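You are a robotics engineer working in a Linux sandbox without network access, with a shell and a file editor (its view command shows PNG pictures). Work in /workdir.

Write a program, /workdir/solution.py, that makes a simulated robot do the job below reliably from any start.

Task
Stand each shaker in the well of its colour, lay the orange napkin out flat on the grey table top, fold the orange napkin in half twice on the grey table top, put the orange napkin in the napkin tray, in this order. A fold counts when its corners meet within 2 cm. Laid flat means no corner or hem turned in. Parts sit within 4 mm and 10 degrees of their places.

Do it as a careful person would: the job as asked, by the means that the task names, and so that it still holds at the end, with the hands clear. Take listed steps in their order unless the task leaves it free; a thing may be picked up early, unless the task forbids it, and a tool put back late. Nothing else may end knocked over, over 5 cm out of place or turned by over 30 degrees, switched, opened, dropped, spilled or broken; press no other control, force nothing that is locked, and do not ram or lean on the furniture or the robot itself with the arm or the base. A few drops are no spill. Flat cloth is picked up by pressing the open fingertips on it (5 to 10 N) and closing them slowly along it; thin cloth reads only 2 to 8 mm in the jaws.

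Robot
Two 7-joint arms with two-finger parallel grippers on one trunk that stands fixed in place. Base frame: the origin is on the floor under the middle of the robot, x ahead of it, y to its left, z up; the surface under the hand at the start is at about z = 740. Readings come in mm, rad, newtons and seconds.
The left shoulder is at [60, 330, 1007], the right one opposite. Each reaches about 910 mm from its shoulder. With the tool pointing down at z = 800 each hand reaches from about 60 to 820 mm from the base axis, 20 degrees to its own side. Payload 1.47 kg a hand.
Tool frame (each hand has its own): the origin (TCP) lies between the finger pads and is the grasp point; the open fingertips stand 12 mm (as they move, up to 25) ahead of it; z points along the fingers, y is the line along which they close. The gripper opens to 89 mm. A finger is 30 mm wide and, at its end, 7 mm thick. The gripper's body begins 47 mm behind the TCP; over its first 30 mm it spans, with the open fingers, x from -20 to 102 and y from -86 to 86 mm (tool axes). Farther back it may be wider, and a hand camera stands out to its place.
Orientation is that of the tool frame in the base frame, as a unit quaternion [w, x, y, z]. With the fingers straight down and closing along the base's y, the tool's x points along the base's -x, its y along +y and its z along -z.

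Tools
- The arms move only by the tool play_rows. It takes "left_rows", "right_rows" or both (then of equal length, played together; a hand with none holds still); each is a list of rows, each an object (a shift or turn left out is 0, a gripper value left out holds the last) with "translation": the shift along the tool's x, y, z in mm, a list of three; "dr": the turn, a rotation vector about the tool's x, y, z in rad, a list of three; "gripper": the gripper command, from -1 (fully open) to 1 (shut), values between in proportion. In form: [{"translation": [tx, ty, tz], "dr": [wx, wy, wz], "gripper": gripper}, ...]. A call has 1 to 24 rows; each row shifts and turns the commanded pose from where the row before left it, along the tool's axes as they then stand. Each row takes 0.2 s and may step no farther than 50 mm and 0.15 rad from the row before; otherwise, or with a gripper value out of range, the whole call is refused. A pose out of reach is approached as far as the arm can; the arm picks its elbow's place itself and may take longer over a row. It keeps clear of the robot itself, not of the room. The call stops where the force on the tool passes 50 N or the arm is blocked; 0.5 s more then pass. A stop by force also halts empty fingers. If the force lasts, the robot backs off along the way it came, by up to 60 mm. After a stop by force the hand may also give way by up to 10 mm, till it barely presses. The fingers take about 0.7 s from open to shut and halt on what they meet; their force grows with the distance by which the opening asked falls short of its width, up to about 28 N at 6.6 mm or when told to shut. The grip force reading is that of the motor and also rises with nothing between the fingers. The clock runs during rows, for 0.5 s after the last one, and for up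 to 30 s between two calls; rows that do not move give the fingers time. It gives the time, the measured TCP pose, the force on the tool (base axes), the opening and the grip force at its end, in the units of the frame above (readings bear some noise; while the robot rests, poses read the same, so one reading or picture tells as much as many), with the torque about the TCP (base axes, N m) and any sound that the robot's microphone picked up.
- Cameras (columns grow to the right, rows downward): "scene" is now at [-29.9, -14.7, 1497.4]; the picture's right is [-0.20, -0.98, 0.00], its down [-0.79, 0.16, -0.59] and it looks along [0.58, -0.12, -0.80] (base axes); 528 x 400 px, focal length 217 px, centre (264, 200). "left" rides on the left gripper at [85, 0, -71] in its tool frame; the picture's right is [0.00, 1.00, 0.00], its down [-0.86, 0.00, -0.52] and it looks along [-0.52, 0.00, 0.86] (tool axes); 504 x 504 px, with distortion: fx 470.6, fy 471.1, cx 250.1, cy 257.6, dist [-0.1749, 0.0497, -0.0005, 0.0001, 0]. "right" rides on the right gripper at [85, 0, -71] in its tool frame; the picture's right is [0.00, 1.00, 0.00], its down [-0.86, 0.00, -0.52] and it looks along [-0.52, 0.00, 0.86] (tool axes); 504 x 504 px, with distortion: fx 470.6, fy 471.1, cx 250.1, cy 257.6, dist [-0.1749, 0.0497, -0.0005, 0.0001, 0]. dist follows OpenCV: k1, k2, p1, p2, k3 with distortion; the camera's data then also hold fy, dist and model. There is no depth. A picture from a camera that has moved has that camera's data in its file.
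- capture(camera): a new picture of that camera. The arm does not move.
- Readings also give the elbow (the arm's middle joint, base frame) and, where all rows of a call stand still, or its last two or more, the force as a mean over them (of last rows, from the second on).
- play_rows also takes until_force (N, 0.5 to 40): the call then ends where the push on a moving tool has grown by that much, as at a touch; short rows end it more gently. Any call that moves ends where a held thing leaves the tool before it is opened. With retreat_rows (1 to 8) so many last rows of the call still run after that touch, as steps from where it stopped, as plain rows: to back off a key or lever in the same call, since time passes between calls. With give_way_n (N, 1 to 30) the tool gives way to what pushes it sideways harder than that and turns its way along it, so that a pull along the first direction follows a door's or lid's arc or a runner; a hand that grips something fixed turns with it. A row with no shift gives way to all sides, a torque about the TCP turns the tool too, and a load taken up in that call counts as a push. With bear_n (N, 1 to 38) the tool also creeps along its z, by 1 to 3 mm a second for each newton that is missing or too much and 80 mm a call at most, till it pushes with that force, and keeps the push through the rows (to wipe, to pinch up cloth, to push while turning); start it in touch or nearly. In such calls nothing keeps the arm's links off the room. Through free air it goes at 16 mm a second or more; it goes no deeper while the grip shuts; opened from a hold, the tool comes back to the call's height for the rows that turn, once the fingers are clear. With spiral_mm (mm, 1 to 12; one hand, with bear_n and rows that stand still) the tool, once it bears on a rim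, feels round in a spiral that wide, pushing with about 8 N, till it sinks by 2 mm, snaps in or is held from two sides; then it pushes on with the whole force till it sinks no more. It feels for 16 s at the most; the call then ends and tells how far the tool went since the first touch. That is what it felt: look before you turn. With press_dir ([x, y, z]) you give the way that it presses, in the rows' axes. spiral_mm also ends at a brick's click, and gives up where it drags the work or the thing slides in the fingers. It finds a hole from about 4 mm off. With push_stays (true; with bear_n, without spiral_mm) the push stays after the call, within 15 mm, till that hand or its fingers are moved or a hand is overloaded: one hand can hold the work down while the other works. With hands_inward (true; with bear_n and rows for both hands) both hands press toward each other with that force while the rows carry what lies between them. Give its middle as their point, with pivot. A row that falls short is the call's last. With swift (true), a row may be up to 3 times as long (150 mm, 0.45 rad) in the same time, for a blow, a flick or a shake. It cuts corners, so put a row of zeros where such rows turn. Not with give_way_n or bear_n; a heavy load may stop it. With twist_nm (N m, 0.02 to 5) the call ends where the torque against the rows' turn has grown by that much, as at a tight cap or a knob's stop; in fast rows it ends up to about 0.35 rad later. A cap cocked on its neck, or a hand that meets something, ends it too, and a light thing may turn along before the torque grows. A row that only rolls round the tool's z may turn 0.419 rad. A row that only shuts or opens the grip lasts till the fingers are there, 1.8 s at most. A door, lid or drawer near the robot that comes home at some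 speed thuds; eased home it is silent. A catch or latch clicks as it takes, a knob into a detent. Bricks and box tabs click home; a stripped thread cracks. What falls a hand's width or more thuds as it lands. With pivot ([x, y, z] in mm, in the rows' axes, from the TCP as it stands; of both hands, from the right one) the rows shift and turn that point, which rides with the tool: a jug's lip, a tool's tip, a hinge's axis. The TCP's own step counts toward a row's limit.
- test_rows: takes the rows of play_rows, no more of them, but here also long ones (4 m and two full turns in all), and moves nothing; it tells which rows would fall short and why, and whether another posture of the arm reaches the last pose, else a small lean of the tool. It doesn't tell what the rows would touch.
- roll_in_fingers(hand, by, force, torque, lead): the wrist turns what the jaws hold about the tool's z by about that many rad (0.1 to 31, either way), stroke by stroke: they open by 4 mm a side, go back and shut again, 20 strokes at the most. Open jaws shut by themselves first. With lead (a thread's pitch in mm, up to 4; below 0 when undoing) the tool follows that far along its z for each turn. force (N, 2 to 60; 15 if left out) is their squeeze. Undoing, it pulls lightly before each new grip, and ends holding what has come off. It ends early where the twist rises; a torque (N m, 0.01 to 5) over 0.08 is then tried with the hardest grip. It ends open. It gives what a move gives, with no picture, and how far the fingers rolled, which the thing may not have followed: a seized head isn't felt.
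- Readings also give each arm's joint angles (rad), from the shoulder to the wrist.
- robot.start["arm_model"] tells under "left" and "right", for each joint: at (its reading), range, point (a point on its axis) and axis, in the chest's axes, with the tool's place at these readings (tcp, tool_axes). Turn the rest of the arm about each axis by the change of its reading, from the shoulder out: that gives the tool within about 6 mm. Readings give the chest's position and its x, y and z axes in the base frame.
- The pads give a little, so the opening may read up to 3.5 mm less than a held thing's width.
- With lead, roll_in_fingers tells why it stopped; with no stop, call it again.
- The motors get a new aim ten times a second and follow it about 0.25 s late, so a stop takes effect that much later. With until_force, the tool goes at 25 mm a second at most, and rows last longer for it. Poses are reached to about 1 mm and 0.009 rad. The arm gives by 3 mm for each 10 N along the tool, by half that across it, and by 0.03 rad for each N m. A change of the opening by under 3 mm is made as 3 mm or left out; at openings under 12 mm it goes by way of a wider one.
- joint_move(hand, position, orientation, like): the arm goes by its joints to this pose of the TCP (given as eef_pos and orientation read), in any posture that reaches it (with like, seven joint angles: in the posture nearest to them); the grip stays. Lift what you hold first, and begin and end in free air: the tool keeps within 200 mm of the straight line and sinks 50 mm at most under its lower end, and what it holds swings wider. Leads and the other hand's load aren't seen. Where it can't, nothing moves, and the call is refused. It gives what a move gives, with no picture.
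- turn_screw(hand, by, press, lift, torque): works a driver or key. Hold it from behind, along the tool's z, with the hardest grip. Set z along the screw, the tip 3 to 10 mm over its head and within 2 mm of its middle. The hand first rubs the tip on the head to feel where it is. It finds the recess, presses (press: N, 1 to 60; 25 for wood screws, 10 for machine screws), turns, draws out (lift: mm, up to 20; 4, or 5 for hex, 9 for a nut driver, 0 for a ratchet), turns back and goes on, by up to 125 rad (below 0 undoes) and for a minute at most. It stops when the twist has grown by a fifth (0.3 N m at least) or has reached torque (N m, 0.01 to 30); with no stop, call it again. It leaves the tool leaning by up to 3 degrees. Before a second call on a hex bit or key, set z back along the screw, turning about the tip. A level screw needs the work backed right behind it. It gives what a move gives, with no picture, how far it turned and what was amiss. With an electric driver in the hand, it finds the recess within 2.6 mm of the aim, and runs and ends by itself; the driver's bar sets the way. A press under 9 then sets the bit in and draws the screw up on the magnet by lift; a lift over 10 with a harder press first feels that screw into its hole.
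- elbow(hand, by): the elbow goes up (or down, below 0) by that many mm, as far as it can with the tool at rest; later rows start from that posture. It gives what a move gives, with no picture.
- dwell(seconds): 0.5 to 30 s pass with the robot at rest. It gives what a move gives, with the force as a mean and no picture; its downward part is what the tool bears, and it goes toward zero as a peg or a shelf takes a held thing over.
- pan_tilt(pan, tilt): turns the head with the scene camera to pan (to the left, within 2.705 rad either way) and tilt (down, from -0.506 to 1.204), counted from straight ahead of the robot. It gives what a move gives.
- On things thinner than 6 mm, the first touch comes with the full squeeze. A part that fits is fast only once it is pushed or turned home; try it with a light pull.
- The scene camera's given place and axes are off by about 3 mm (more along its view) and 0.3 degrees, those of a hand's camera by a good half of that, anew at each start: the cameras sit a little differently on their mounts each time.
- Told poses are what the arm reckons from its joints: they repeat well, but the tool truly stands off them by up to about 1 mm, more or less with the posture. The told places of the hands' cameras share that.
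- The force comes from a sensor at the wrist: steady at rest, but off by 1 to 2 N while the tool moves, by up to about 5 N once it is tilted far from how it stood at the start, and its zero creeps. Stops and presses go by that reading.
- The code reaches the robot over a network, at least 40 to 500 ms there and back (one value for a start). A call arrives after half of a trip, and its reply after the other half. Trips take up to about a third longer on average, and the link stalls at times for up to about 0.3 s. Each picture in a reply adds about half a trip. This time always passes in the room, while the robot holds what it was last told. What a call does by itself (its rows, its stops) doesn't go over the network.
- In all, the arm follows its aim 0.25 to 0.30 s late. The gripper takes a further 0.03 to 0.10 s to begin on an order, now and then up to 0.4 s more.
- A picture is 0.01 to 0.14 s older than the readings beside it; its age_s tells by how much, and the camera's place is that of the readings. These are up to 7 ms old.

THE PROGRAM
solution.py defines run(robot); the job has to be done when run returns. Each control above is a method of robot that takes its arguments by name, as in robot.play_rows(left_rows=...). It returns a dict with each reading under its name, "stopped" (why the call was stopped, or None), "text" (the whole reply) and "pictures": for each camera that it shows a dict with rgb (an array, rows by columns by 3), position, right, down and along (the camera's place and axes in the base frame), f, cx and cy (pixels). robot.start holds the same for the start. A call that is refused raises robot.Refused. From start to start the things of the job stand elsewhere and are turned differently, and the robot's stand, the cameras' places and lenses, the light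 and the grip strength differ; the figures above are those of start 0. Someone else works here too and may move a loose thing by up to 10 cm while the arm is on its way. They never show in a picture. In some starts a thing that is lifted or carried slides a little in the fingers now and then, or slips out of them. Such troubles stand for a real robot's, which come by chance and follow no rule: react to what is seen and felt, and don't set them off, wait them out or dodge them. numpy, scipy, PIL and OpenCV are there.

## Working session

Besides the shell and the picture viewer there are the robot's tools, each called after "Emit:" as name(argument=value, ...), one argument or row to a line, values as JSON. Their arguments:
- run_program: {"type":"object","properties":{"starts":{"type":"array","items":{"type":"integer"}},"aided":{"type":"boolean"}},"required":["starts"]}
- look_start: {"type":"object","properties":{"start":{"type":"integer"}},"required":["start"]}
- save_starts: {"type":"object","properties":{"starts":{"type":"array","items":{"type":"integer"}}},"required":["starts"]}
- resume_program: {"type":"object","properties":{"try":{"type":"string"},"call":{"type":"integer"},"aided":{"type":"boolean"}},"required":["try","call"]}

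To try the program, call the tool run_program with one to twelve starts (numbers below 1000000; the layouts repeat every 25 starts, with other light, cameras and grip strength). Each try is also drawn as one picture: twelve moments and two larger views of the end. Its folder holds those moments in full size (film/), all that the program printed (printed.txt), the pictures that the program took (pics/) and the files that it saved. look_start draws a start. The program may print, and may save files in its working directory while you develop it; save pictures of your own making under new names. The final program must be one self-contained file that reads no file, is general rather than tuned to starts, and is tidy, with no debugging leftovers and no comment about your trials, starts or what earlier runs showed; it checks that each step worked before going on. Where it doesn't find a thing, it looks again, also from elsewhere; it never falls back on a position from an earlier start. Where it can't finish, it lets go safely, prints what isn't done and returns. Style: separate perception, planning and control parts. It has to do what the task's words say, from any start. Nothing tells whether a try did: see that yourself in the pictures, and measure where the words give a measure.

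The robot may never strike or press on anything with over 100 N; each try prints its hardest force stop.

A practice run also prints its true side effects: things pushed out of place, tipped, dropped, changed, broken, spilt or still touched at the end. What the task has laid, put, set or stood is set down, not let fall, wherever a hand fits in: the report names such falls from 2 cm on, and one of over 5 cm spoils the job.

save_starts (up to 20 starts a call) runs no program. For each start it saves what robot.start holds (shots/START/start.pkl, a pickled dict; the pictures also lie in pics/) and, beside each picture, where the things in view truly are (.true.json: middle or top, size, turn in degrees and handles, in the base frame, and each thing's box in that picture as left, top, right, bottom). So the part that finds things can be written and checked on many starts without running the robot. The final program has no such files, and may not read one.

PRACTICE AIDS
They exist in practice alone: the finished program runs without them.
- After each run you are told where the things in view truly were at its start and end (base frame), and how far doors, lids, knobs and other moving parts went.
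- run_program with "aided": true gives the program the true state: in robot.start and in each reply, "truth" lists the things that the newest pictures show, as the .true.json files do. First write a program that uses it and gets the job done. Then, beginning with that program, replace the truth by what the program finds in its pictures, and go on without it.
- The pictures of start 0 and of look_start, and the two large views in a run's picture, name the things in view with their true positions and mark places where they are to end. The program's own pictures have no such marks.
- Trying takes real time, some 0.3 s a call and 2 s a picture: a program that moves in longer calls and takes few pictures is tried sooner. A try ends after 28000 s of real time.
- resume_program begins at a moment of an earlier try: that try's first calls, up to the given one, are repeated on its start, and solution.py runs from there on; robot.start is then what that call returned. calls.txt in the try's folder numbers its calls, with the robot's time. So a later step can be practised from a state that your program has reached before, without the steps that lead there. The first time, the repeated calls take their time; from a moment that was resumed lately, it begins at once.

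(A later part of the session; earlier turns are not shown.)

```bash
cd /workdir; cat src/f_control.py src/g_shakers.py
```

```text
# ======================================================================================================
# Control
# ======================================================================================================

EASY_POSTURE = [0.0, 0.0, 0.0, 1.8, 0.0, 1.3, 0.0]      # elbow up, wrist in the middle of its range
ARM_GIVE = 0.3                                          # mm for each N along the tool
SWING_Z = TRAVEL_Z + 60.0                               # a move by the joints may sink on its way
REST = {"left": camera_pose((400, 400, 1230)), "right": camera_pose((400, -400, 1230))}


@dataclass
class Step:
    """A waypoint of one hand; what is None stays as it is. It takes at least so many rows."""
    position: np.ndarray = None
    frame: np.ndarray = None
    gap: float = None
    rows: int = 1


class Arms:
    """The robot's hands and cameras, moved in terms of base-frame poses."""

    def __init__(self, robot):
        self.robot = robot
        self.readings = dict(robot.start)
        self.tints = {}

    def _take(self, reply):
        self.readings.update(reply)
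        return reply

    def pose(self, hand):
        w, x, y, z = self.readings[hand + "_orientation"]
        return np.array(self.readings[hand + "_eef_pos"], float), Rotation.from_quat([x, y, z, w]).as_matrix()

    def position(self, hand):
        return self.pose(hand)[0]

    def gap(self, hand):
        return self.readings[hand + "_finger_gap"]

    def force(self, hand):
        return np.array(self.readings[hand + "_contact_force"], float)

    def look(self, camera):
        """A new picture, with the camera's colour cast taken out."""
        data = self._take(self.robot.capture(camera=camera))["pictures"][camera]
        picture = Picture(data, self.pose(camera), self.gap(camera)) if camera in HANDS else Picture(data)
        if camera not in self.tints:
            self.tints[camera] = picture.table_tint().astype(np.float32)
        picture.rgb /= self.tints[camera]
        return picture

    def _rows(self, ways, pace):
        """Rows for each hand's list of steps; the hands reach their n-th steps together."""
        poses = {hand: self.pose(hand) for hand in ways}
        rows = {hand: [] for hand in ways}
        for steps in zip_longest(*ways.values(), fillvalue=Step()):
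            legs, count = {}, 1
            for hand, step in zip(ways, steps):
                position, frame = poses[hand]
                shift = np.zeros(3) if step.position is None else step.position - position
                turn = np.zeros(3) if step.frame is None else turn_vector(frame.T @ step.frame)
                legs[hand] = (frame, shift, turn, step.gap)
                poses[hand] = (position + shift, frame @ turn_matrix(turn))
                count = max(count, step.rows, math.ceil(norm(shift) / pace), math.ceil(norm(turn) / 0.14))
            for hand, (frame, shift, turn, gap) in legs.items():
                for k in range(count):
                    row = {"translation": ((frame @ turn_matrix(turn * k / count)).T @ shift / count).tolist(),
                           "dr": (turn / count).tolist()}
                    if gap is not None:
                        row["gripper"] = float(np.clip(1 - 2 * gap / FULL_GAP, -1, 1))
                    rows[hand].append(row)
        return rows

    def move(self, ways, pace=48.0, **options):
        """Play {hand: [Step, ...]} at up to pace mm a row. Returns why it was stopped, or None."""
        rows = self._rows(ways, pace)
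        for first in range(0, len(next(iter(rows.values()))), 24):
            batch = {hand + "_rows": rows[hand][first:first + 24] for hand in rows}
            stopped = self._take(self.robot.play_rows(**batch, **options))["stopped"]
            if stopped:
                return stopped
        return None

    def is_at(self, hand, position, frame, within=5.0):
        now, axes = self.pose(hand)
        return norm(now - position) < within and norm(turn_vector(axes.T @ frame)) < 0.06

    def can_reach(self, hand, position, frame):
        """Whether the arm gets there from its present posture."""
        now, axes = self.pose(hand)
        row = {"translation": (axes.T @ (position - now)).tolist(), "dr": turn_vector(axes.T @ frame).tolist()}
        return "fall short" not in self.robot.test_rows(**{hand + "_rows": [row]})["text"]

    def is_wound_up(self, hand):
        """Whether the joints that roll the upper arm and the forearm are far from their middles."""
        return np.abs(self.readings[hand + "_joint angles"])[[0, 2, 4]].max() > 1.7

    def swing(self, hand, position, frame):
        """Go by the joints into an easy posture at this pose, or above it if it is low; where that is refused, stay."""
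        if self.position(hand)[2] < SWING_Z - 10.0:
            self.move({hand: [Step(at_height(self.position(hand), SWING_Z))]})
        x, y, z, w = Rotation.from_matrix(frame).as_quat().tolist()
        with suppress(self.robot.Refused):
            self._take(self.robot.joint_move(hand=hand, position=at_height(position, max(position[2], SWING_Z)).tolist(),
                                             orientation=[w, x, y, z], like=EASY_POSTURE))

    def glide(self, goals, gap):
        """Take hands by rows up to the height of travel, across and down to {hand: (position, frame)}."""
        self.move({hand: [Step(at_height(self.position(hand), max(self.position(hand)[2], TRAVEL_Z))),
                          Step(at_height(position, max(position[2], TRAVEL_Z)), frame, gap), Step(position)]
                   for hand, (position, frame) in goals.items()})

    def travel(self, goals, gap=None, descent=0.0):
        """Take empty hands to {hand: (position, frame)} over the things on the table, able to descend so far from there.

        Long ways go by the joints, since rows wind an arm up where its elbow passes over its shoulder.
        """
        for hand in sorted(goals, key=lambda hand: SIDES[hand] * (self.position(hand) - goals[hand][0])[1]):
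            if norm(goals[hand][0] - self.position(hand)) > 200.0 or self.is_wound_up(hand):
                self.swing(hand, *goals[hand])
        if not all(self.is_at(hand, *goal) and (gap is None or abs(self.gap(hand) - gap) < 3.0) for hand, goal in goals.items()):
            self.glide(goals, gap)
        for hand, (position, frame) in goals.items():
            if not self.is_at(hand, position, frame) or descent and not self.can_reach(hand, position - descent * UP, frame):
                self.swing(hand, position, frame)
                self.glide({hand: (position, frame)}, gap)
                if not self.is_at(hand, position, frame):
                    raise Trouble(f"the {hand} hand fell short of {np.round(position)}")

    def rest(self, *hands):
        away = {hand: REST[hand] for hand in hands or HANDS if not self.is_at(hand, *REST[hand])}
        if away:
            self.travel(away, FULL_GAP)

    def settle(self, hand, position, frame):
        """Come to rest at a pose, as exactly as the arm allows."""
        for _ in range(3):
            self.move({hand: [Step(position, frame), Step(rows=2)]}, pace=25.0)
            if norm(self.position(hand) - position) < 0.35:
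                break

    def feel_down(self, hand, z, force):
        """Go down to this height, or till the hand meets something. Returns whether it did."""
        return bool(self.move({hand: [Step(at_height(self.position(hand), z))]}, pace=4.0, until_force=force))

    def set_gap(self, gap, *hands):
        self.move({hand: [Step(gap=gap)] for hand in hands})

    def down_in_tool(self, hand):
        return (self.pose(hand)[1].T @ -UP).tolist()

    def fingertips(self, hand):
        position, frame = self.pose(hand)
        return position + tip_length(self.gap(hand)) * frame[:, 2]

    def yaw(self, hand):
        return azimuth(self.pose(hand)[1][:, 0])

    def make_way(self, hand, xy):
        """Rest this hand well to its side of a place where the other is going to work."""
        position, frame = REST[hand]
        goal = np.array([position[0], SIDES[hand] * max(abs(position[1]), SIDES[hand] * xy[1] + 280.0), position[2]])
        if not self.is_at(hand, goal, frame):
            self.travel({hand: (goal, frame)}, FULL_GAP)

    def hover(self, strokes):
        """Bring the fingers over their strokes, where their cameras see the cloth below."""
        self.travel({hand: (at_height(stroke.start, TRAVEL_Z), stroke.frame) for hand, stroke in strokes.items()},
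                    max(stroke.gaps[0] for stroke in strokes.values()), TRAVEL_Z - TABLE_Z - 20.0)

    def touch_down(self, strokes, floor=0.0):
        """Lower the fingertips onto the cloth where their strokes start."""
        poses = {hand: fingertip_pose(stroke.start, floor + 12.0, stroke.frame) for hand, stroke in strokes.items()}
        self.move({hand: [Step(position + 16 * UP, frame, strokes[hand].gaps[0]), Step(position, rows=2)]
                   for hand, (position, frame) in poses.items()})
        for hand, pose in poses.items():
            if not self.is_at(hand, *pose):
                raise Trouble(f"the {hand} hand does not get down to the cloth")
            self.feel_down(hand, TABLE_Z + 10.0, 3.0)

    def rub(self, strokes, force, bearing=True):
        """Run the strokes slowly, with the fingertips pressed down by this force.

        Without bearing, the arm's give makes the force: less evenly, but the arm then steers clear of the robot's body.
        """
        count = math.ceil(max(max(abs(s.gaps[1] - s.gaps[0]), norm(s.end - s.start)) for s in strokes.values()) / 6.5)
        starts = {hand: self.position(hand) - (0.0 if bearing else ARM_GIVE * force) * UP for hand in strokes}
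        ways = {hand: [Step(start, rows=4)] for hand, start in starts.items()}
        for (hand, stroke), share in product(strokes.items(), np.linspace(0, 1, count + 1)[1:]):
            gap = np.interp(share, (0, 1), stroke.gaps)
            # Opening fingers draw back, so the hand follows them down. A row that only works the grip
            # would last till the fingers stand still, hence the slight rise.
            rise = 0.02 * count * share - max(tip_length(stroke.gaps[0]) - tip_length(gap), 0.0)
            ways[hand].append(Step(starts[hand] + at_height(share * (stroke.end - stroke.start), rise), gap=gap))
        options = {"bear_n": force, "press_dir": self.down_in_tool(next(iter(strokes)))} if bearing else {}
        self.move({hand: way + [Step(rows=4)] for hand, way in ways.items()}, **options)

    def holds(self, hand, width):
        return abs(self.gap(hand) - width) < 5.0

    def is_gripping(self, hand):
        return self.gap(hand) > 20.0 and self.readings[hand + "_grasp_force"] > 8.0

    def holds_cloth(self, hand, least=0.3):
        return least < self.gap(hand) < 16.0

    def carry_cloth(self, waypoints, pace):
        """Take the cloth through a list of {hand: (position, frame)}; the hands must arrive with it."""
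        stopped = self.move({hand: [Step(*waypoint[hand]) for waypoint in waypoints] for hand in waypoints[0]}, pace)
        for hand, pose in waypoints[-1].items():
            if not self.holds_cloth(hand):
                raise Trouble(f"the napkin has slipped from the {hand} hand")
        for hand, pose in waypoints[-1].items():
            if not self.is_at(hand, *pose, within=14.0):
                raise Trouble(f"the {hand} hand has fallen short with the napkin: {stopped}")

    def lift(self, height, *hands):
        self.move({hand: [Step(self.position(hand) + height * UP)] for hand in hands}, pace=15.0)


# ======================================================================================================
# The job's steps
# ======================================================================================================

SURVEYS = (     # places of the hands' cameras; each further set is used only while something is missing
    ({"left": (410, 110, 1270), "right": (410, -310, 1270)}, {"left": (720, 110, 1270), "right": (700, -320, 1270)}),
    ({"left": (540, 320, 1290), "right": (540, -60, 1290)}, {"left": (700, 380, 1270), "right": (690, -90, 1270)}),
)


def other_hand(hand):
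    return HANDS[1 - HANDS.index(hand)]


def look_down(arms, xy, height=500.0, yaw=0.0):
    """A picture from above this place, by the hand on its side."""
    hand = "left" if xy[1] > 0 else "right"
    place = at_height(xy - 0.1 * height * heading(yaw), TABLE_Z + height)
    arms.travel({hand: camera_pose(place, yaw), other_hand(hand): REST[other_hand(hand)]}, FULL_GAP)
    return arms.look(hand)


def interpret(world, above, slanted):
    """Renew what is known from pictures of the whole table. Returns the names of what they do not show."""
    world.table = world.table or find_table(above)
    if world.table is None:
        return ["table's edge"]
    found = {"stand": find_stand(above), "tray": find_tray(above, world.table), "napkin": find_napkin(above)}
    missing = [name for name, thing in found.items() if thing is None]
    for name in found.keys() - missing:
        setattr(world, name, found[name])
    if world.stand is None:
        return missing
    world.standing = name_shakers(above + [slanted], standing_caps(above, world.table, world.stand), world.standing, world.stand)
    lying = {colour: find_lying(above, colour, world.table, world.stand) for colour in COLOURS if colour not in world.standing}
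    world.lying = {colour: shaker for colour, shaker in lying.items() if shaker}
    world.bare = bare_table(above + [slanted], world.table, [slab for slab in (world.stand, world.tray) if slab], world.bare)
    return missing + [f"{colour} shaker" for colour, shaker in lying.items() if not shaker]


def survey(arms, world):
    """Look over the whole table, from more places if anything is not seen. Returns the names of what is missing."""
    arms.rest()
    slanted, above = arms.look("scene"), []
    for stations in SURVEYS:
        for station in stations:
            arms.travel({hand: camera_pose(place) for hand, place in station.items()}, FULL_GAP)
            above += [arms.look(hand) for hand in station]
        missing = interpret(world, above, slanted)
        if not missing and not world.lying:
            break
    return missing


# ---- shakers -----------------------------------------------------------------------------------------

def grip_rigid(arms, hand, position, frame, width, name):
    """From above this pose, lower the open fingers round a thing and shut them on it."""
    arms.move({hand: [Step(position + 42 * UP, frame)]})
    if arms.feel_down(hand, position[2], 4.0):
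        raise Trouble(f"the fingers met something on their way round the {name}")
    arms.move({hand: [Step(gap=width + 4), Step(gap=0.0), Step()]})
    if not arms.holds(hand, width):
        raise Trouble(f"the {name} is not in the fingers")


def set_down(arms, hand, z):
    """Lower the held shaker till it rests, at about this height of the TCP, and leave it."""
    arms.move({hand: [Step(at_height(arms.position(hand), min(arms.position(hand)[2], z + 32.0)))]}, pace=25.0)
    arms.feel_down(hand, z - 12.0, 4.0)
    arms.set_gap(arms.gap(hand) + 12.0, hand)
    arms.lift(50.0, hand)


def grasp_shaker(arms, world, colour, plan):
    """Take a standing shaker after a close look at it."""
    hand, cap, frame = plan.hand, world.standing.pop(colour), tool_frame(plan.pick_yaw, plan.tilt)
    arms.rest(other_hand(hand))
    arms.travel({hand: (cap + (LOOK_RISE - GRASP_DEPTH) * UP, frame)}, PICK_GAP)
    caps = find_caps(arms.look(hand), Grid.around(cap, 24, 0.5), cap[2])
    if not caps:
        raise Trouble(f"the {colour} shaker is not where it stood")
    grip_rigid(arms, hand, at_height(caps[0][1], cap[2] - GRASP_DEPTH), frame, 2 * SHAKER_RADIUS, f"{colour} shaker")


def held_cap(arms, hand, picture, colour):
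    cap = measure_cap(picture, arms.position(hand) + GRASP_DEPTH * UP, 12)
    if cap is None or not arms.holds(hand, 2 * SHAKER_RADIUS):
        raise Trouble(f"the {colour} shaker has slipped in the fingers")
    return cap


def seat_shaker(arms, world, colour, hand, height_error):
    """From the place before its well, look at the well and at the held shaker and put the one in the other."""
    picture = arms.look(hand)
    picture.place[2] -= height_error
    position, frame = arms.pose(hand)
    foot_to_tcp = position - held_cap(arms, hand, picture, colour) + SHAKER_HEIGHT * UP
    well = measure_ring(picture, well_of(world.stand, colour), colour)
    if well is None:
        raise Trouble(f"the {colour} well is not where it was")
    arms.move({hand: [Step(at_height(well + foot_to_tcp[:2], position[2]))]}, pace=25.0)
    arms.settle(hand, at_height(well, STAND_TOP + 5) + foot_to_tcp, frame)
    floor = WELL_FLOOR + foot_to_tcp[2]
    arms.feel_down(hand, floor - 6, 4.0)
    for search in ({}, {"spiral_mm": 4.0}):
        if arms.position(hand)[2] > floor + 8:
            arms.move({hand: [Step(rows=8)]}, bear_n=8.0, press_dir=arms.down_in_tool(hand), **search)
    if arms.position(hand)[2] > floor + 8:
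        raise Trouble(f"the {colour} shaker does not enter its well")
    arms.set_gap(RELEASE_GAP, hand)
    arms.lift(40.0, hand)
    world.standing[colour] = at_height(well, WELL_FLOOR + SHAKER_HEIGHT)


def bring_home(arms, world, colour, plan):
    """Carry a standing shaker to its well; if it cannot be seated, it is put back."""
    hand, cap = plan.hand, world.standing[colour]
    grasp_shaker(arms, world, colour, plan)
    start = arms.position(hand)
    way = [Step(*pose) for pose in plan_carry(world, colour, start, plan)[:-1]]
    height_error = held_cap(arms, hand, arms.look(hand), colour)[2] - cap[2]
    try:
        arms.move({hand: way + [Step()]}, pace=30.0)
        seat_shaker(arms, world, colour, hand, height_error)
    except Trouble:
        if arms.holds(hand, 2 * SHAKER_RADIUS):
            arms.move({hand: [Step(at_height(arms.position(hand), way[-1].position[2]))] + way[::-1]}, pace=30.0)
            set_down(arms, hand, start[2])
        raise


def put_aside(arms, world, colour, plan):
    """Stand a shaker on a free spot of the table."""
    grasp_shaker(arms, world, colour, plan)
    way = plan_carry(world, colour, arms.position(plan.hand), plan)
    if arms.move({plan.hand: [Step(*pose) for pose in way]}, pace=30.0):
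        raise Trouble(f"the {colour} shaker has not got to the free spot")
    set_down(arms, plan.hand, plan.target[2] - GRASP_DEPTH)


def carry_lying(arms, colour, carry):
    grip_rigid(arms, carry.hand, *carry.poses[0], carry.width, f"{colour} shaker")
    if arms.move({carry.hand: [Step(*pose) for pose in carry.poses[1:-1]]}, pace=30.0):
        raise Trouble(f"the {colour} shaker has not got to the free spot")
    set_down(arms, carry.hand, carry.poses[-1][0][2])


def hover_over(arms, carry):
    position, frame = carry.poses[0]
    arms.rest(other_hand(carry.hand))
    arms.travel({carry.hand: (position + LOOK_RISE * UP, frame)}, min(carry.width + 24.0, WIDE_GAP))


def stand_up(arms, world, colour):
    """Turn a lying shaker upright once its cap has been seen; one that lies badly is first laid down in the open."""
    shaker = find_lying([look_down(arms, world.lying[colour].centre, 300.0)], colour, world.table, world.stand)
    if shaker is None:
        raise Trouble(f"the {colour} shaker is not where it lay")
    world.lying[colour] = shaker
    for end in (shaker, shaker.moved(-2 * FILLING_OFFSET * heading(shaker.yaw), math.pi)):
        carry = plan_stand_up(world, colour, end)
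        if carry is None:
            break
        hover_over(arms, carry)
        face = lying_cap(arms.look(carry.hand), end)
        if face is not None:
            shift = at_height(face - end.point(SHAKER_HEIGHT / 2), 0.0)
            carry.poses[:2] = [(position + shift, frame) for position, frame in carry.poses[:2]]
            return carry_lying(arms, colour, carry)
    carry = plan_relay(world, colour)
    if carry is None:
        raise Trouble(f"the {colour} shaker lies where no hand can take it")
    hover_over(arms, carry)
    return carry_lying(arms, colour, carry)


def slide_stand(arms, world, shift, turn):
    """Take the stand by its near end and slide it over the table."""
    grip = plan_stand_grip(world, shift, turn)
    if grip is None:
        raise Trouble("the stand cannot be slid")
    hand, start, end = grip
    arms.rest(other_hand(hand))
    arms.travel({hand: (start[0] + LOOK_RISE * UP, start[1])}, WIDE_GAP)
    grip_rigid(arms, hand, *start, STAND_SIZE[1], "stand")
    stopped = arms.move({hand: [Step(*end, rows=16)]}, pace=6.0, until_force=20.0)
    share = norm(arms.position(hand) - start[0]) / norm(end[0] - start[0]) if stopped else 1.0
    world.stand_shift, world.stand_turn = world.stand_shift + share * shift, world.stand_turn + share * turn
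    arms.set_gap(WIDE_GAP, hand)
    arms.lift(70.0, hand)
    if stopped:
        raise Trouble("the stand has met something")


def seat_standing_shakers(arms, world):
    """Seat the shakers, those of the far wells first; one that cannot go straight to its well is set aside."""
    while todo := [colour for colour in world.standing if not world.is_home(colour)]:
        todo.sort(key=lambda c: -min(norm(well_of(world.stand, c) - shoulder[:2]) for shoulder in SHOULDERS.values()))
        astray = [colour for colour in todo if world.stand.distance(world.standing[colour]) < 0]
        plans = ((c, plan_transfer(world, c, seated_cap(world.stand, c))) for c in ([] if astray else todo))
        if chosen := next(((colour, plan) for colour, plan in plans if plan), None):
            bring_home(arms, world, *chosen)
            continue
        plans = ((colour, plan_aside(world, colour)) for colour in astray or todo)
        if chosen := next(((colour, plan) for colour, plan in plans if plan), None):
            return put_aside(arms, world, *chosen)
        raise Trouble("no hand can take the shakers that are left")
    return None


def shaker_round(arms, world):
    """Look, and do what is due next for the shakers. Returns whether they are all home."""
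    if missing := survey(arms, world):
        raise Trouble("not in view: " + ", ".join(missing))
    todo = [colour for colour in COLOURS if not world.is_home(colour)]
    if fallen := next((colour for colour, shaker in world.lying.items()
                       if plan_stand_up(world, colour, shaker) or plan_relay(world, colour)), None):
        stand_up(arms, world, fallen)
    elif not all(well_in_reach(world.stand, colour) for colour in todo):
        shift = plan_stand_shift(world)
        if shift is None:
            raise Trouble("the far wells cannot be brought within reach")
        slide_stand(arms, world, *shift)
    elif todo:
        seat_standing_shakers(arms, world)
    elif norm(world.stand_shift) > 8.0 or abs(world.stand_turn) > 0.05:
        slide_stand(arms, world, -world.stand_shift, -world.stand_turn)
    else:
        return True
    return False


def free_hands(arms, world):
    """Set down whatever rigid thing a hand still holds, and draw the hands up."""
    for hand in HANDS:
        if arms.position(hand)[2] < TRAVEL_Z + 30.0:
            if arms.is_gripping(hand):
                arms.feel_down(hand, TABLE_Z + 24.0, 4.0)
            arms.set_gap(max(arms.gap(hand) + 12.0, RELEASE_GAP), hand)
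            arms.lift(50.0, hand)
```

```bash
cd /workdir; cat src/h_cloth.py src/i_run.py
```

```text
# ---- napkin ------------------------------------------------------------------------------------------

def locate_tray(arms, world):
    if tray := find_tray([look_down(arms, world.tray.centre)], world.table):
        world.tray = tray
    else:
        survey(arms, world)


def view_napkin(arms, world, yaw=0.0):
    """A top view of the whole napkin; where it isn't in view, it is looked for again."""
    for height in (500.0, 530.0, 560.0, 560.0):
        z = TABLE_Z + world.floor(world.napkin) + 1.5 + 2.5 * world.folds
        try:
            napkin = Napkin(look_down(arms, world.napkin, height, yaw), Grid.around(world.napkin, 290, 1.0), z)
        except Trouble:
            survey(arms, world)
            continue
        world.napkin = napkin.outline.min(0) / 2 + napkin.outline.max(0) / 2
        if not napkin.cut_off:
            return napkin
    raise Trouble("the napkin is not wholly in view")


def measure_napkin(arms, world):
    """A top view of the napkin, and its quad free of the camera's error."""
    yaws = (-0.9, 0.9)
    centre, views = world.napkin, []
    for yaw in yaws:
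        world.napkin = centre
        views.append(view_napkin(arms, world, yaw=yaw))
    if norm(views[0].centre - views[1].centre) > 9.0:
        raise Trouble("the napkin has been moved")
    return views[1], without_camera_error([view.quad for view in views], yaws)


def take_corner(arms, world, napkin, hand, corner, yaw, face=1.0, drawing=False):
    """Pinch one layer at a corner, after a close look at it. Returns how far in from the tip it is held."""
    kind = "top layer" if face > 0 and (world.folds or napkin.spread > 0.8) else "all layers"
    for _ in range(3):
        arms.hover({hand: edge_pinch(corner.tip, corner.outward, yaw, TIP_PINCHES[kind], 1)})
        close = Napkin(arms.look(hand), Grid.around(corner.tip, 90, 0.7), napkin.z)
        seen = [c for c in close.corners if norm(c.tip - corner.tip) < 45 and c.outward @ corner.outward > 0.7]
        corner = max(seen, key=lambda c: c.sharpness - norm(c.tip - corner.tip) / 100, default=corner)
        if np.linalg.norm(close.outline - corner.tip, axis=1).min() > 12.0:
            raise Trouble("the napkin's corner is not where it lay")
        pinch = edge_pinch(corner.tip, corner.outward, closing_yaw(corner.outward, yaw), TIP_PINCHES[kind], 1, drawing)
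        if not can_press(world, {hand: pinch}):
            raise Trouble("the napkin's corner cannot be taken where it now lies")
        arms.touch_down({hand: pinch}, world.floor(pinch.start))
        arms.rub({hand: pinch}, 8.0)
        if arms.holds_cloth(hand, 1.3):
            arms.lift(8.0, hand)
            return TIP_PINCHES[kind][1]
        arms.rub({hand: pinch.reverse()}, 4.0)
        kind = "deeper"
    raise Trouble(f"the {hand} hand gets no hold on the napkin's corner")


def hem_poses(middle, yaw, span, height, yaws):
    """Both hands' poses at the ends of a held hem that lies square to this yaw."""
    return {hand: reaching_pose(hand, middle + SIDES[hand] * span / 2 * left_of(heading(yaw)), height, tool_frame(yaws[hand]))
            for hand in HANDS}


def pull_taut(arms, middle, yaw, span, yaws):
    """Part the hands by steps till the hem between them is taut. Returns the span at which it is just straight."""
    def tension():
        arms.move({hand: [Step(*pose), Step(rows=3)] for hand, pose in hem_poses(middle, yaw, span, 330.0, yaws).items()})
        return (arms.force("right") - arms.force("left"))[:2] @ left_of(heading(yaw)) / 2

    pull = tension()
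    zero = min(pull, 3.0)   # the sensors are off by no more than this
    while pull - zero < 1.2 and span < 1.24 * NAPKIN_SIDE and all(map(arms.holds_cloth, HANDS)):
        span += 10.0
        pull = tension()
    return span - 2.0 - np.clip(1.5 * (pull - zero), 0.0, 20.0)


def hang_and_lay(arms, world, napkin, plan):
    """Take two corners, let the napkin hang from them and draw it down onto the work area."""
    area = world.work_area
    first, second = plan.corners
    world.hangs, world.tried = world.hangs + 1, [corner.tip for corner in plan.corners.values()]
    arms.make_way(second, plan.corners[first].tip)
    depths = {first: take_corner(arms, world, napkin, first, plan.corners[first], plan.yaws[first], plan.face)}
    arms.carry_cloth([{first: aside_pose(arms.fingertips(first)[:2], arms.pose(first)[1], corner_point(plan.corners[second]))}], 25.0)
    depths[second] = take_corner(arms, world, napkin, second, plan.corners[second], plan.yaws[second], plan.face, drawing=True)
    tips = {hand: arms.fingertips(hand)[:2] for hand in HANDS}
    away, aside = unit(tips[first] - tips[second]), arms.pose(first)[1]

    span = np.clip(norm(tips[first] - tips[second]), 180.0, 200.0)
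    apart = np.clip(span - norm(tips[first] - tips[second]), 0.0, 40.0)
    start, start_yaw = (tips[first] + tips[second]) / 2, azimuth(tips["left"] - tips["right"]) - math.pi / 2
    hang = area.point(-plan.lead * 40.0)
    way = [{first: fingertip_pose(tips[first] + 0.75 * apart * away, 40.0, aside),
            second: fingertip_pose(tips[second] - 0.25 * apart * away, 40.0, arms.pose(second)[1])}]
    for share, height in ((0.33, 170.0), (0.66, 280.0), (1.0, 330.0)):
        yaws = {hand: plan.yaws[hand] + share * (plan.laid_yaws[hand] - plan.yaws[hand]) for hand in HANDS}
        way.append(hem_poses(start + share * (hang - start), start_yaw + share * wrap(area.yaw - start_yaw), span, height, yaws))
    arms.carry_cloth(way, 30.0)
    span = pull_taut(arms, hang, area.yaw, span, plan.laid_yaws)

    is_diagonal = span > NAPKIN_SIDE
    length = NAPKIN_SIDE / math.sqrt(2) if is_diagonal else 0.5 * span + 115.0
    way = [hem_poses(area.point(plan.lead * (length - 122.0 - before)), area.yaw, span, max(height, 4.0), plan.laid_yaws)
           for before, height in laying_way(length, 65.0)]
    arms.carry_cloth(way[:1], 25.0)
    arms.carry_cloth(way[1:], 20.0)
    for hand in HANDS:
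        arms.feel_down(hand, TABLE_Z + 15.0, 3.0)
    gap = max(depths.values()) + 8.0
    arms.rub({hand: Stroke(np.zeros(2), (gap / 2 + 2.0) * laid_outward(area, hand, plan.lead), plan.laid_yaws[hand], (0.0, gap))
              for hand in HANDS}, 6.0, bearing=False)
    arms.lift(30.0, *HANDS)
    world.laid_down(area.centre, [] if is_diagonal else [arms.fingertips(hand)[:2] for hand in HANDS])


def inspect_corners(arms, napkin):
    """How far each corner of the open napkin is turned in and how high it stands, as seen from both sides."""
    across = -unit(napkin.quad.sides[0])
    arms.travel({hand: (at_height(napkin.centre + SIDES[hand] * 165.0 * across, TABLE_Z + 350.0), tool_frame(azimuth(SIDES[hand] * across)))
                 for hand in HANDS}, FULL_GAP)
    views = [Napkin(arms.look(hand), napkin.grid, napkin.z) for hand in HANDS]
    if any(view.cut_off or np.abs(view.quad.corners - napkin.quad.corners).max() > 14.0 for view in views):
        raise Trouble("the napkin has been moved")
    return corner_flaws(views, napkin.quad)


def bend_back(arms, hand, corner, outward, yaw):
    """Take a tip that curls up and turn it inward like a page: held upright, it is thereby bent the other way."""
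    def at(depth, height, **options):
        return Step(*fingertip_pose(corner - depth * outward, height, tool_frame(yaw)), **options)

    arms.move({hand: [at(20, 30, gap=48.0), at(20, 4, rows=3), Step(gap=10.0, rows=2), Step(gap=0.0), Step()]})
    if arms.holds_cloth(hand):
        way = [at(*point) for point in BEND_WAY] + [Step(rows=4)] + [at(*point) for point in BEND_WAY[3:0:-1]]
        arms.move({hand: way + [at(40, 44)]}, pace=14.0)
    arms.move({hand: [Step(gap=16.0), at(0, 45), at(-5, 70)]}, pace=14.0)


def touch_up(arms, world, napkin, job):
    """Work on a corner of the open napkin, after a close look at it; one that cannot be reached is left."""
    k, quad, outward = job.corner, napkin.quad, napkin.quad.diagonal(job.corner)
    cost, hand, yaw = corner_pinch(world, quad, k)
    if cost < math.inf:
        arms.make_way(other_hand(hand), quad.corners[k])
        arms.hover({hand: smoothing_stroke(quad.corners[k], outward, yaw, 0.0)})
        corner = hem_crossing(arms.look(hand), quad, k, napkin.z)
        if job.kind == "bend":
            bend_back(arms, hand, corner, outward, yaw)
        else:
            stroke = smoothing_stroke(corner, outward, yaw, job.gap)
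            arms.touch_down({hand: stroke})
            arms.rub({hand: stroke}, 8.0)
            arms.lift(25.0, hand)
    world.touch_ups.append(job)


def slide_napkin(arms, world, napkin, hand, stroke):
    """Press the shut fingers on the napkin's leading edge and draw it along."""
    arms.make_way(other_hand(hand), min(stroke.start, stroke.end, key=lambda xy: SIDES[hand] * xy[1]))
    arms.hover({hand: stroke})
    close = Napkin(arms.look(hand), Grid.around(stroke.start, 90, 1.0), napkin.z)
    if not close.grid.read(close.mask, stroke.start, order=0):
        raise Trouble("the napkin has been moved")
    arms.touch_down({hand: stroke}, 15.0)
    arms.rub({hand: stroke}, 6.0)
    arms.lift(25.0, hand)
    world.napkin = world.napkin + stroke.end - stroke.start


def trail_out(arms, world, hand):
    """Lay the napkin that hangs from one hand across the work area, so that it trails behind the hand."""
    area = world.work_area
    ahead = unit(area.point(-0.6, SIDES[hand]) - area.centre)
    frame = tool_frame(closing_yaw(ahead, arms.yaw(hand)))
    way = [reaching_pose(hand, area.centre + (160.0 - before) * ahead, max(height, 5.0), frame)
           for before, height in laying_way(330.0, 20.0)]
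    arms.move({hand: [Step(*reaching_pose(hand, arms.fingertips(hand)[:2], 330.0, arms.pose(hand)[1]))]}, pace=30.0)
    arms.move({hand: [Step(*pose) for pose in way]}, pace=24.0)
    world.laid_down(area.centre)


def draw_out(arms, world, napkin):
    """Lift the napkin by one tip and trail it across the work area, which bares other corners."""
    plan = plan_draw(world, napkin)
    if plan is None:
        raise Trouble("the napkin lies where no hand can take it")
    hand, tip, yaw = plan
    arms.make_way(other_hand(hand), min(tip.tip, world.work_area.point(0.0, -SIDES[hand] * 150.0), key=lambda xy: SIDES[hand] * xy[1]))
    take_corner(arms, world, napkin, hand, tip, yaw)
    trail_out(arms, world, hand)
    let_go(arms, world)


def let_go(arms, world):
    """Lay down whatever the hands still hold, and open them."""
    empty = [hand for hand in HANDS if not arms.holds_cloth(hand)]
    holding = [hand for hand in HANDS if hand not in empty]
    if empty:
        arms.set_gap(48.0, *empty)
        arms.lift(40.0, *empty)
    if len(holding) == 1 and arms.fingertips(holding[0])[2] > TABLE_Z + 35.0:
        arms.make_way(empty[0], world.work_area.point(0.0, SIDES[empty[0]] * 150.0))
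        trail_out(arms, world, holding[0])
    if holding:
        arms.move({hand: [Step(arms.position(hand) - max(arms.fingertips(hand)[2] - TABLE_Z - 10.0, 0.0) * UP)] for hand in holding}, pace=20.0)
        arms.set_gap(48.0, *holding)
        arms.lift(40.0, *holding)


def open_up(arms, world, napkin, face=1.0):
    """Hang the napkin from two corners; while none are surely in view, it is slid about, which draws its pleats out."""
    plan, goal = plan_spread(world, napkin, face), world.work_area.centre
    if not world.folds and world.slides < 2 and (plan is None or plan.doubt > SURE_PAIR and napkin.spread < 0.6):
        world.slides += 1
        if norm(goal - napkin.centre) < 60.0:
            goal = goal + 60.0 * unit(min(napkin.corners, key=lambda corner: corner.doubt, default=napkin.blunt_corner(0)).outward)
        if slide := plan_slide(world, napkin, goal):
            return slide_napkin(arms, world, napkin, *slide)
    return hang_and_lay(arms, world, napkin, plan) if plan else draw_out(arms, world, napkin)


def flatten(arms, world, napkin):
    """Take one step toward a flat napkin in the work area. Returns whether it lay so already."""
    goal = world.work_area.centre
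    jobs = plan_touch_ups(world, napkin, *inspect_corners(arms, napkin)) if is_spread(napkin) else None
    cramped = any(corner_pinch(world, napkin.quad, job.corner)[0] == math.inf for job in jobs or [])
    if jobs is not None and norm(goal - napkin.centre) > (8.0 if cramped else 40.0) and (slide := plan_slide(world, napkin, goal)):
        slide_napkin(arms, world, napkin, *slide)
    elif jobs:
        for job in jobs:
            touch_up(arms, world, napkin, job)
    elif jobs is None and is_spread(napkin):    # a tip that does not yield is tucked under, so the napkin is turned over
        open_up(arms, world, napkin, face=-1.0)
    elif jobs is None or wavy_corners(napkin, 8.0 + min(world.hangs, 3)).any():
        open_up(arms, world, napkin)
    else:
        return True
    return False


def come_down(arms, world, napkin, strokes):
    """Set the fingertips on the napkin where their strokes start, after a look that shows it unmoved."""
    for hand in set(HANDS) - set(strokes):
        arms.make_way(hand, napkin.centre)
    arms.hover(strokes)
    hand = next(iter(strokes))
    if not napkin.is_unmoved(arms.look(hand)):
        raise Trouble("the napkin has been moved")
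    arms.touch_down(strokes, world.floor(strokes[hand].start))


def square_up(arms, world, napkin, strokes):
    """Press the shut fingers on two opposite corners and draw them apart."""
    come_down(arms, world, napkin, strokes)
    arms.rub(strokes, 6.0)
    arms.lift(25.0, *HANDS)
    world.squarings += 1


def make_fold(arms, world, napkin, fold):
    """Make the first fold."""
    middle = np.mean([pinch.start for pinch in fold.pinches.values()], axis=0)
    come_down(arms, world, napkin, fold.pinches)
    arms.rub(fold.pinches, 8.0)
    if not all(map(arms.holds_cloth, HANDS)):
        arms.rub({hand: pinch.reverse() for hand, pinch in fold.pinches.items()}, 4.0)
        raise Trouble("the fingers get no hold on the line of the fold")

    ahead = heading(azimuth(fold.lead) + fold.turn)

    def poses(point, height, turn, lean=0.0):
        spin = turn_matrix(turn * UP)[:2, :2]
        return {hand: reaching_pose(hand, point + spin @ (pinch.start - middle), height, leaned(tool_frame(pinch.yaw + turn), ahead, lean))
                for hand, pinch in fold.pinches.items()}

    way = [poses(fold.end - before * ahead, max(height, 8.0), fold.turn, fold.lean * np.interp(height, (0, 25, 55), (1, 0.67, 0)))
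           for before, height in laying_way(FOLD_HANG, 50.0)]
    arms.carry_cloth([poses(middle, FOLD_HANG + 15.0, 0.0), way[0]], 20.0)
    arms.carry_cloth(way[1:], 16.0)
    leaving = [poses(fold.end + beyond * ahead, height, fold.turn, fold.lean) for beyond, height in ((28.0, 22.0), (36.0, 60.0))]
    arms.move({hand: [Step(gap=18.0), Step(rows=2), *(Step(*waypoint[hand]) for waypoint in leaving)] for hand in HANDS}, pace=10.0)
    world.napkin, world.creases, world.hangs, world.tried = fold.end - 50.0 * ahead, [ahead], 0, []
    world.first_folds += 1


def sweep_up(arms, world, napkin, hand, pinch):
    """Take all layers at an edge of the folded napkin."""
    come_down(arms, world, napkin, {hand: pinch})
    arms.rub({hand: pinch}, 9.0)
    world.misses = 0 if arms.holds_cloth(hand, 1.3) else world.misses + 1
    if world.misses:
        arms.rub({hand: pinch.reverse()}, 4.0)
        raise Trouble("the fingers get no hold on the folded napkin")


def flip_over(arms, world, napkin, flip):
    """Make the second fold; before the end is laid down, a look shows where the other end now lies."""
    hand = flip.hand
    sweep_up(arms, world, napkin, hand, flip.pinch)
    arms.carry_cloth([{hand: flip.pose(*point)} for point in FLIP_RISE], 14.0)
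    arms.move({hand: [Step()]})
    shift = flip.correction(corner_shift(arms.look(hand), flip.strip, [2, 3], napkin.z))
    arms.carry_cloth([{hand: (position + shift, frame)} for position, frame in (flip.pose(*point) for point in FLIP_FALL)], 14.0)
    arms.move({hand: [Step(position + shift, frame, gap, rows=2) for position, frame, gap in flip.leaving()]}, pace=10.0)
    world.napkin, world.presses = flip.strip.centre + NAPKIN_SIDE / 4 * flip.ahead, 0
    world.creases.append(-flip.ahead)


def press_hem(arms, world, napkin):
    """The second fold's pinch leaves the top hem standing up: stroke it out, crease it the other way and smooth it."""
    if plan := plan_hem_press(world, napkin.quad):
        hand, outward = plan
        come_down(arms, world, napkin, {hand: outward})
        for stroke in (outward, outward.reverse(), outward):
            arms.rub({hand: stroke}, 6.0)
        arms.lift(40.0, hand)
    world.presses += 1


def put_in_tray(arms, world, napkin, tow):
    """Slide the folded napkin over the tray's rim by its closed corner; lifted clear, it would fall open."""
    hand, twist = tow.hand, 0.0
    sweep_up(arms, world, napkin, hand, tow.pinch)
    arms.lift(18.0, hand)
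    for before in tow.stations:
        arms.carry_cloth([{hand: tow.pose(before, twist)}], 16.0)
        if before in TRAY_CHECKS:
            twist = np.clip(twist - trailing_angle(arms.look("scene"), arms.fingertips(hand)[:2], tow.ahead), -0.8, 0.8)
            arms.carry_cloth([{hand: tow.pose(before, twist)}], 16.0)
    arms.move({hand: [Step(gap=24.0), Step(rows=2)]})
    arms.lift(60.0, hand)
    world.napkin = world.tray.centre


def fold_further(arms, world):
    """Make the fold that is due; before the first, the napkin is drawn square."""
    napkin, quad = measure_napkin(arms, world)
    plan, make = ((plan_first_fold, make_fold), (plan_second_fold, flip_over))[world.folds]
    if not world.folds and (strokes := plan_squaring(world, quad)):
        square_up(arms, world, napkin, strokes)
    elif fold := plan(world, quad):
        make(arms, world, napkin, fold)
    else:
        open_up(arms, world, napkin)


def napkin_round(arms, world):
    """Look, and do what is due next for the napkin. Returns whether it lies folded in the tray."""
    if world.folds == 2 and world.presses:
        locate_tray(arms, world)
    napkin = view_napkin(arms, world)
    if is_spread(napkin):
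        world.creases = []
    if not world.folds:
        if flatten(arms, world, napkin):
            fold_further(arms, world)
        return False
    in_tray, smooth = bool(world.floor(napkin.centre)), is_smooth(napkin, world.folds)
    square = is_folded(napkin, world.creases, 8.0 + min(world.first_folds, 4) + 5.0 * in_tray)
    if square and world.folds == 2 and not in_tray and world.presses < (1 if smooth else 2):
        press_hem(arms, world, napkin)
    elif not (square and smooth):
        (open_up if world.folds == 1 else draw_out)(arms, world, napkin)
    elif world.folds == 1:
        fold_further(arms, world)
    elif overhang(world, napkin) > 0.0 and (tow := plan_tow(world, napkin)):
        put_in_tray(arms, world, napkin, tow)
    elif overhang(world, napkin) > 12.0:
        draw_out(arms, world, napkin)
    else:
        return True
    return False


def room_round(arms, world):
    """Choose the work area, and slide the stand off if it is in the napkin's way. Returns whether that is settled."""
    if world.retreats:
        survey(arms, world)
    world.work_area = plan_work_area(world)
    shift = plan_stand_retreat(world) if world.retreats < 3 else None
    if shift is not None:
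        world.retreats += 1
        slide_stand(arms, world, shift, 0.0)
    return shift is None


# ---- the whole job -----------------------------------------------------------------------------------

JOB = (     # each step: its round, how to let go after trouble, the most rounds it may take, and what it does
    (shaker_round, free_hands, 24, "stand each shaker in its well"),
    (room_round, free_hands, 6, "make room for the napkin"),
    (napkin_round, let_go, 60, "lay the napkin flat, fold it twice and put it in the tray"),
    (shaker_round, free_hands, 24, "see that the stand is in its place and the shakers in their wells"),
)


def persist(arms, world, do_round, recover, rounds):
    """Repeat a round of looking and acting till it finds its step done. Returns whether it did."""
    for _ in range(rounds):
        try:
            if do_round(arms, world):
                return True
        except Exception as trouble:    # a refused call or an unreadable picture is met like any other trouble
            print(f"Trying again: {trouble}")
            with suppress(Trouble, arms.robot.Refused):
                recover(arms, world)
    return False


def run(robot):
    arms, world = Arms(robot), World()
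    for hand in HANDS:
        arms.swing(hand, *REST[hand])
    for number, (do_round, recover, rounds, _) in enumerate(JOB):
        if not persist(arms, world, do_round, recover, rounds):
            print("Not done: " + "; ".join(step[-1] for step in JOB[number:]))
            break
    with suppress(Trouble, robot.Refused):
        arms.rest()
```

```bash
cd /workdir; cp -r src src_bak14; awk 'length>124{print FILENAME":"FNR": "$0}' src/[a-i]_*.py; cat ed.py; which black autopep8 yapf pyflakes flake8
```

```text
src/b_percep.py:227:     """A lying shaker, as a Slab that points to its cap: the end of the filling beyond which the picture is the more varied."""
src/b_percep.py:230:     views = [picture.sample(at_height(end.point(patch[..., :1], patch[..., 1:]), end.top - SHAKER_RADIUS))[0] for end in ends]
src/b_percep.py:244:         likeness = filling_likeness(colours, colour) * seen * (np.linalg.norm(on_stand - well_of(stand, colour), axis=-1) > RING_RADIUS + 2)
src/b_percep.py:272:     """For each colour, how well a ring of it on wood fits at each cell of the survey grid; shakers hide parts of the rings."""
src/b_percep.py:291:         each = np.array([grid.read(fit, poses[:, :2] + axes * (COLOURS.index(name) - 2) * WELL_PITCH) for name, fit in fits.items()])
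src/b_percep.py:296:                       for cell in np.argwhere((fits[name] > 0.2) & (fits[name] == ndimage.maximum_filter(fits[name], 9)))[:40]
src/c_napkin.py:67:         tips = np.flatnonzero((opening == ndimage.minimum_filter1d(opening, spacing, mode="wrap")) & (opening < math.radians(132)))
src/c_napkin.py:82:         strays = [np.abs((points[sign * np.arange(4, 60)] - middle) @ left_of(way)) for sign, (middle, way) in zip((-1, 1), lines)]
src/c_napkin.py:98:             odds = 2.0 + 2.4 * corner.sharpness ** 3 + max(norm(corner.tip - self.centre) - 120.0, 0.0) / 53.0 - 1.4 * opening[corner.along]
src/c_napkin.py:125:         depths = np.min([(self.outline - corner) @ left_of(unit(side)) for corner, side in zip(self.quad.corners, self.quad.sides)], axis=0)
src/c_napkin.py:127:         return np.array([np.abs(depths[(distances.argmin(0) == k) & (distances[k] > 30.0)]).max(initial=0.0) for k in range(4)])
src/d_plan.py:131:             if world.clearance(start + share * (end - start) + points @ (frame @ turn_matrix(share * turn)).T, (colour,)) < room:
src/d_plan.py:180:     return next(filter(None, (plan_transfer(world, colour, at_height(spot, TABLE_Z + SHAKER_HEIGHT)) for spot in spots)), None)
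src/d_plan.py:229:     for level, spot, aside in product((TABLE_Z + 62.0, TABLE_Z + 125.0), free_spots(world, EASY_SPOT)[:12], (0.0, 0.6, -0.6)):
src/d_plan.py:251:         world, colour, shaker, hand, grasp, 2 * SHAKER_RADIUS, (LYING_TILT, LYING_TILT + math.pi / 2), SHAKER_HEIGHT / 2)), None)
src/e_clothplan.py:3: TIP_PINCHES = {"all layers": (-6.0, 40.0), "deeper": (-6.0, 48.0), "top layer": (10.0, 56.0)}   # both fingers' way in from the tip
src/e_clothplan.py:14: CORNER_DEPTHS = (27.0, 31.0, 35.0, 40.0)    # in turn; the deeper a pinch on the closed corner, the more it draws the top layer
src/e_clothplan.py:18: TRAY_WAY = ((0, 12), (10, 16), (50, 34), (110, 50), (170, 50), (232, 44), (255, 16))   # distance before the end, fingertips' height
src/e_clothplan.py:124:     return Quad(np.array([area.point(*NAPKIN_SIDE / 2 * np.array(signs)) for signs in ((-1, 1), (-1, -1), (1, -1), (1, 1))]))
src/e_clothplan.py:141:         elbow_room = np.min([world.stand.distance(landing), world.tray.distance(landing) + 10.0, world.tray.distance(points) - 10.0], (0, 2))
src/e_clothplan.py:142:         costs = np.linalg.norm(centres - (410, 0), axis=1) / 12 + 20 * abs(yaw) - np.minimum(room, 36.0) - np.minimum(elbow_room, 45.0) / 3
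src/e_clothplan.py:143:         options += [(cost, Slab(centre, float(yaw), (NAPKIN_SIDE, NAPKIN_SIDE), TABLE_Z)) for cost, centre in zip(costs[room > -15.0], centres[room > -15.0])]
src/e_clothplan.py:147:     return min(options, key=lambda option: option[0] + sum(min(corner_pinch(world, square_of(option[1]), k)[0], 12.0) for k in range(4)))[1]
src/e_clothplan.py:156:     """A shift of the stand that takes it out of the napkin's way over the work area and into the tray; None if none is due."""
src/e_clothplan.py:252:     twists = {hand: wrap(azimuth(laid_outward(area, hand, lead)) - azimuth(face * corners[hand].outward) - turn) for hand in HANDS}
src/e_clothplan.py:265:                 yield cost + 20.0 / room + doubt, Spread({hand: corners[hand] for hand in points}, yaws, laid, lead, face, doubt)
src/e_clothplan.py:277:     doubt = sum(4.0 * corner.doubt + max(0.0, 45.0 - corner.bared) / 12.0 + 4.0 * max(0.0, world.leads_to_creases(corner.outward))
src/e_clothplan.py:284:         doubt += np.abs((hem - first.tip) @ left_of(unit(second.tip - first.tip))).max() / 10.0 + max(0.0, 0.92 - share) * 15.0
src/e_clothplan.py:314:         strokes[hand] = Stroke(start, start + (abs(error) / 2 + 1.5) * outward, closing_yaw(outward, outward_yaw(hand, start)), (0.0, 0.0))
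src/e_clothplan.py:357:         return reaching_pose(self.hand, self.strip.centre + place * self.radius * self.ahead, max(height * self.radius, 14.0),
src/e_clothplan.py:366:         """Poses and openings by which the lower finger stays while the upper lets the hem spring open, and strokes it down."""
src/e_clothplan.py:370:         return [(landing + at_height(on * self.ahead, rise) + gap / 2 * upward + (tip_length(0.0) - tip_length(gap)) * frame[:, 2], frame, gap)
src/e_clothplan.py:381:             pinch = edge_pinch(edge, outward, closing_yaw(outward, outward_yaw(hand, strip.centre)), (-SWEEP_LEAD, HEM_DEPTH), 2)
src/e_clothplan.py:382:             if all(pinch_cost(world, hand, point, pinch.yaw) < math.inf for point in (pinch.start, 2 * strip.centre - pinch.start)):
src/e_clothplan.py:424:         way = np.vstack([np.linspace(end, tray.centre - run * ahead, 8) for end in (quad.centre, tray.centre - least * ahead)])
src/f_control.py:123:         if not all(self.is_at(hand, *goal) and (gap is None or abs(self.gap(hand) - gap) < 3.0) for hand, goal in goals.items()):
src/f_control.py:126:             if not self.is_at(hand, position, frame) or descent and not self.can_reach(hand, position - descent * UP, frame):
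src/g_shakers.py:34:     world.standing = name_shakers(above + [slanted], standing_caps(above, world.table, world.stand), world.standing, world.stand)
src/g_shakers.py:35:     lying = {colour: find_lying(above, colour, world.table, world.stand) for colour in COLOURS if colour not in world.standing}
src/g_shakers.py:37:     world.bare = bare_table(above + [slanted], world.table, [slab for slab in (world.stand, world.tray) if slab], world.bare)
src/h_cloth.py:64:     return {hand: reaching_pose(hand, middle + SIDES[hand] * span / 2 * left_of(heading(yaw)), height, tool_frame(yaws[hand]))
src/h_cloth.py:89:     arms.carry_cloth([{first: aside_pose(arms.fingertips(first)[:2], arms.pose(first)[1], corner_point(plan.corners[second]))}], 25.0)
src/h_cloth.py:90:     depths[second] = take_corner(arms, world, napkin, second, plan.corners[second], plan.yaws[second], plan.face, drawing=True)
src/h_cloth.py:102:         way.append(hem_poses(start + share * (hang - start), start_yaw + share * wrap(area.yaw - start_yaw), span, height, yaws))
src/h_cloth.py:115:     arms.rub({hand: Stroke(np.zeros(2), (gap / 2 + 2.0) * laid_outward(area, hand, plan.lead), plan.laid_yaws[hand], (0.0, gap))
src/h_cloth.py:124:     arms.travel({hand: (at_height(napkin.centre + SIDES[hand] * 165.0 * across, TABLE_Z + 350.0), tool_frame(azimuth(SIDES[hand] * across)))
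src/h_cloth.py:193:     arms.make_way(other_hand(hand), min(tip.tip, world.work_area.point(0.0, -SIDES[hand] * 150.0), key=lambda xy: SIDES[hand] * xy[1]))
src/h_cloth.py:210:         arms.move({hand: [Step(arms.position(hand) - max(arms.fingertips(hand)[2] - TABLE_Z - 10.0, 0.0) * UP)] for hand in holding}, pace=20.0)
src/h_cloth.py:221:             goal = goal + 60.0 * unit(min(napkin.corners, key=lambda corner: corner.doubt, default=napkin.blunt_corner(0)).outward)
src/h_cloth.py:232:     if jobs is not None and norm(goal - napkin.centre) > (8.0 if cramped else 40.0) and (slide := plan_slide(world, napkin, goal)):
src/h_cloth.py:278:         return {hand: reaching_pose(hand, point + spin @ (pinch.start - middle), height, leaned(tool_frame(pinch.yaw + turn), ahead, lean))
src/h_cloth.py:281:     way = [poses(fold.end - before * ahead, max(height, 8.0), fold.turn, fold.lean * np.interp(height, (0, 25, 55), (1, 0.67, 0)))
src/h_cloth.py:285:     leaving = [poses(fold.end + beyond * ahead, height, fold.turn, fold.lean) for beyond, height in ((28.0, 22.0), (36.0, 60.0))]
src/h_cloth.py:286:     arms.move({hand: [Step(gap=18.0), Step(rows=2), *(Step(*waypoint[hand]) for waypoint in leaving)] for hand in HANDS}, pace=10.0)
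src/h_cloth.py:308:     arms.carry_cloth([{hand: (position + shift, frame)} for position, frame in (flip.pose(*point) for point in FLIP_FALL)], 14.0)
def sub(p, a, b, n=1):
    s=open(p).read(); assert s.count(a)>=1, (p,a); open(p,'w').write(s.replace(a,b) if n==0 else s.replace(a,b,n))
def between(p, a, b, new):
    s=open(p).read(); i=s.index(a); j=s.index(b,i) if b else len(s); open(p,'w').write(s[:i]+new+s[j:])
H,B,C,D,E,F,G,K=['/workdir/src/'+n for n in 'a_head.py b_percep.py c_napkin.py d_plan.py e_clothplan.py f_control.py g_shakers.py h_cloth.py'.split()]which: no black in (/usr/local/sbin:/usr/local/bin:/usr/sbin:/usr/bin:/sbin:/bin)
which: no autopep8 in (/usr/local/sbin:/usr/local/bin:/usr/sbin:/usr/bin:/sbin:/bin)
which: no yapf in (/usr/local/sbin:/usr/local/bin:/usr/sbin:/usr/bin:/sbin:/bin)
which: no pyflakes in (/usr/local/sbin:/usr/local/bin:/usr/sbin:/usr/bin:/sbin:/bin)
which: no flake8 in (/usr/local/sbin:/usr/local/bin:/usr/sbin:/usr/bin:/sbin:/bin)
```

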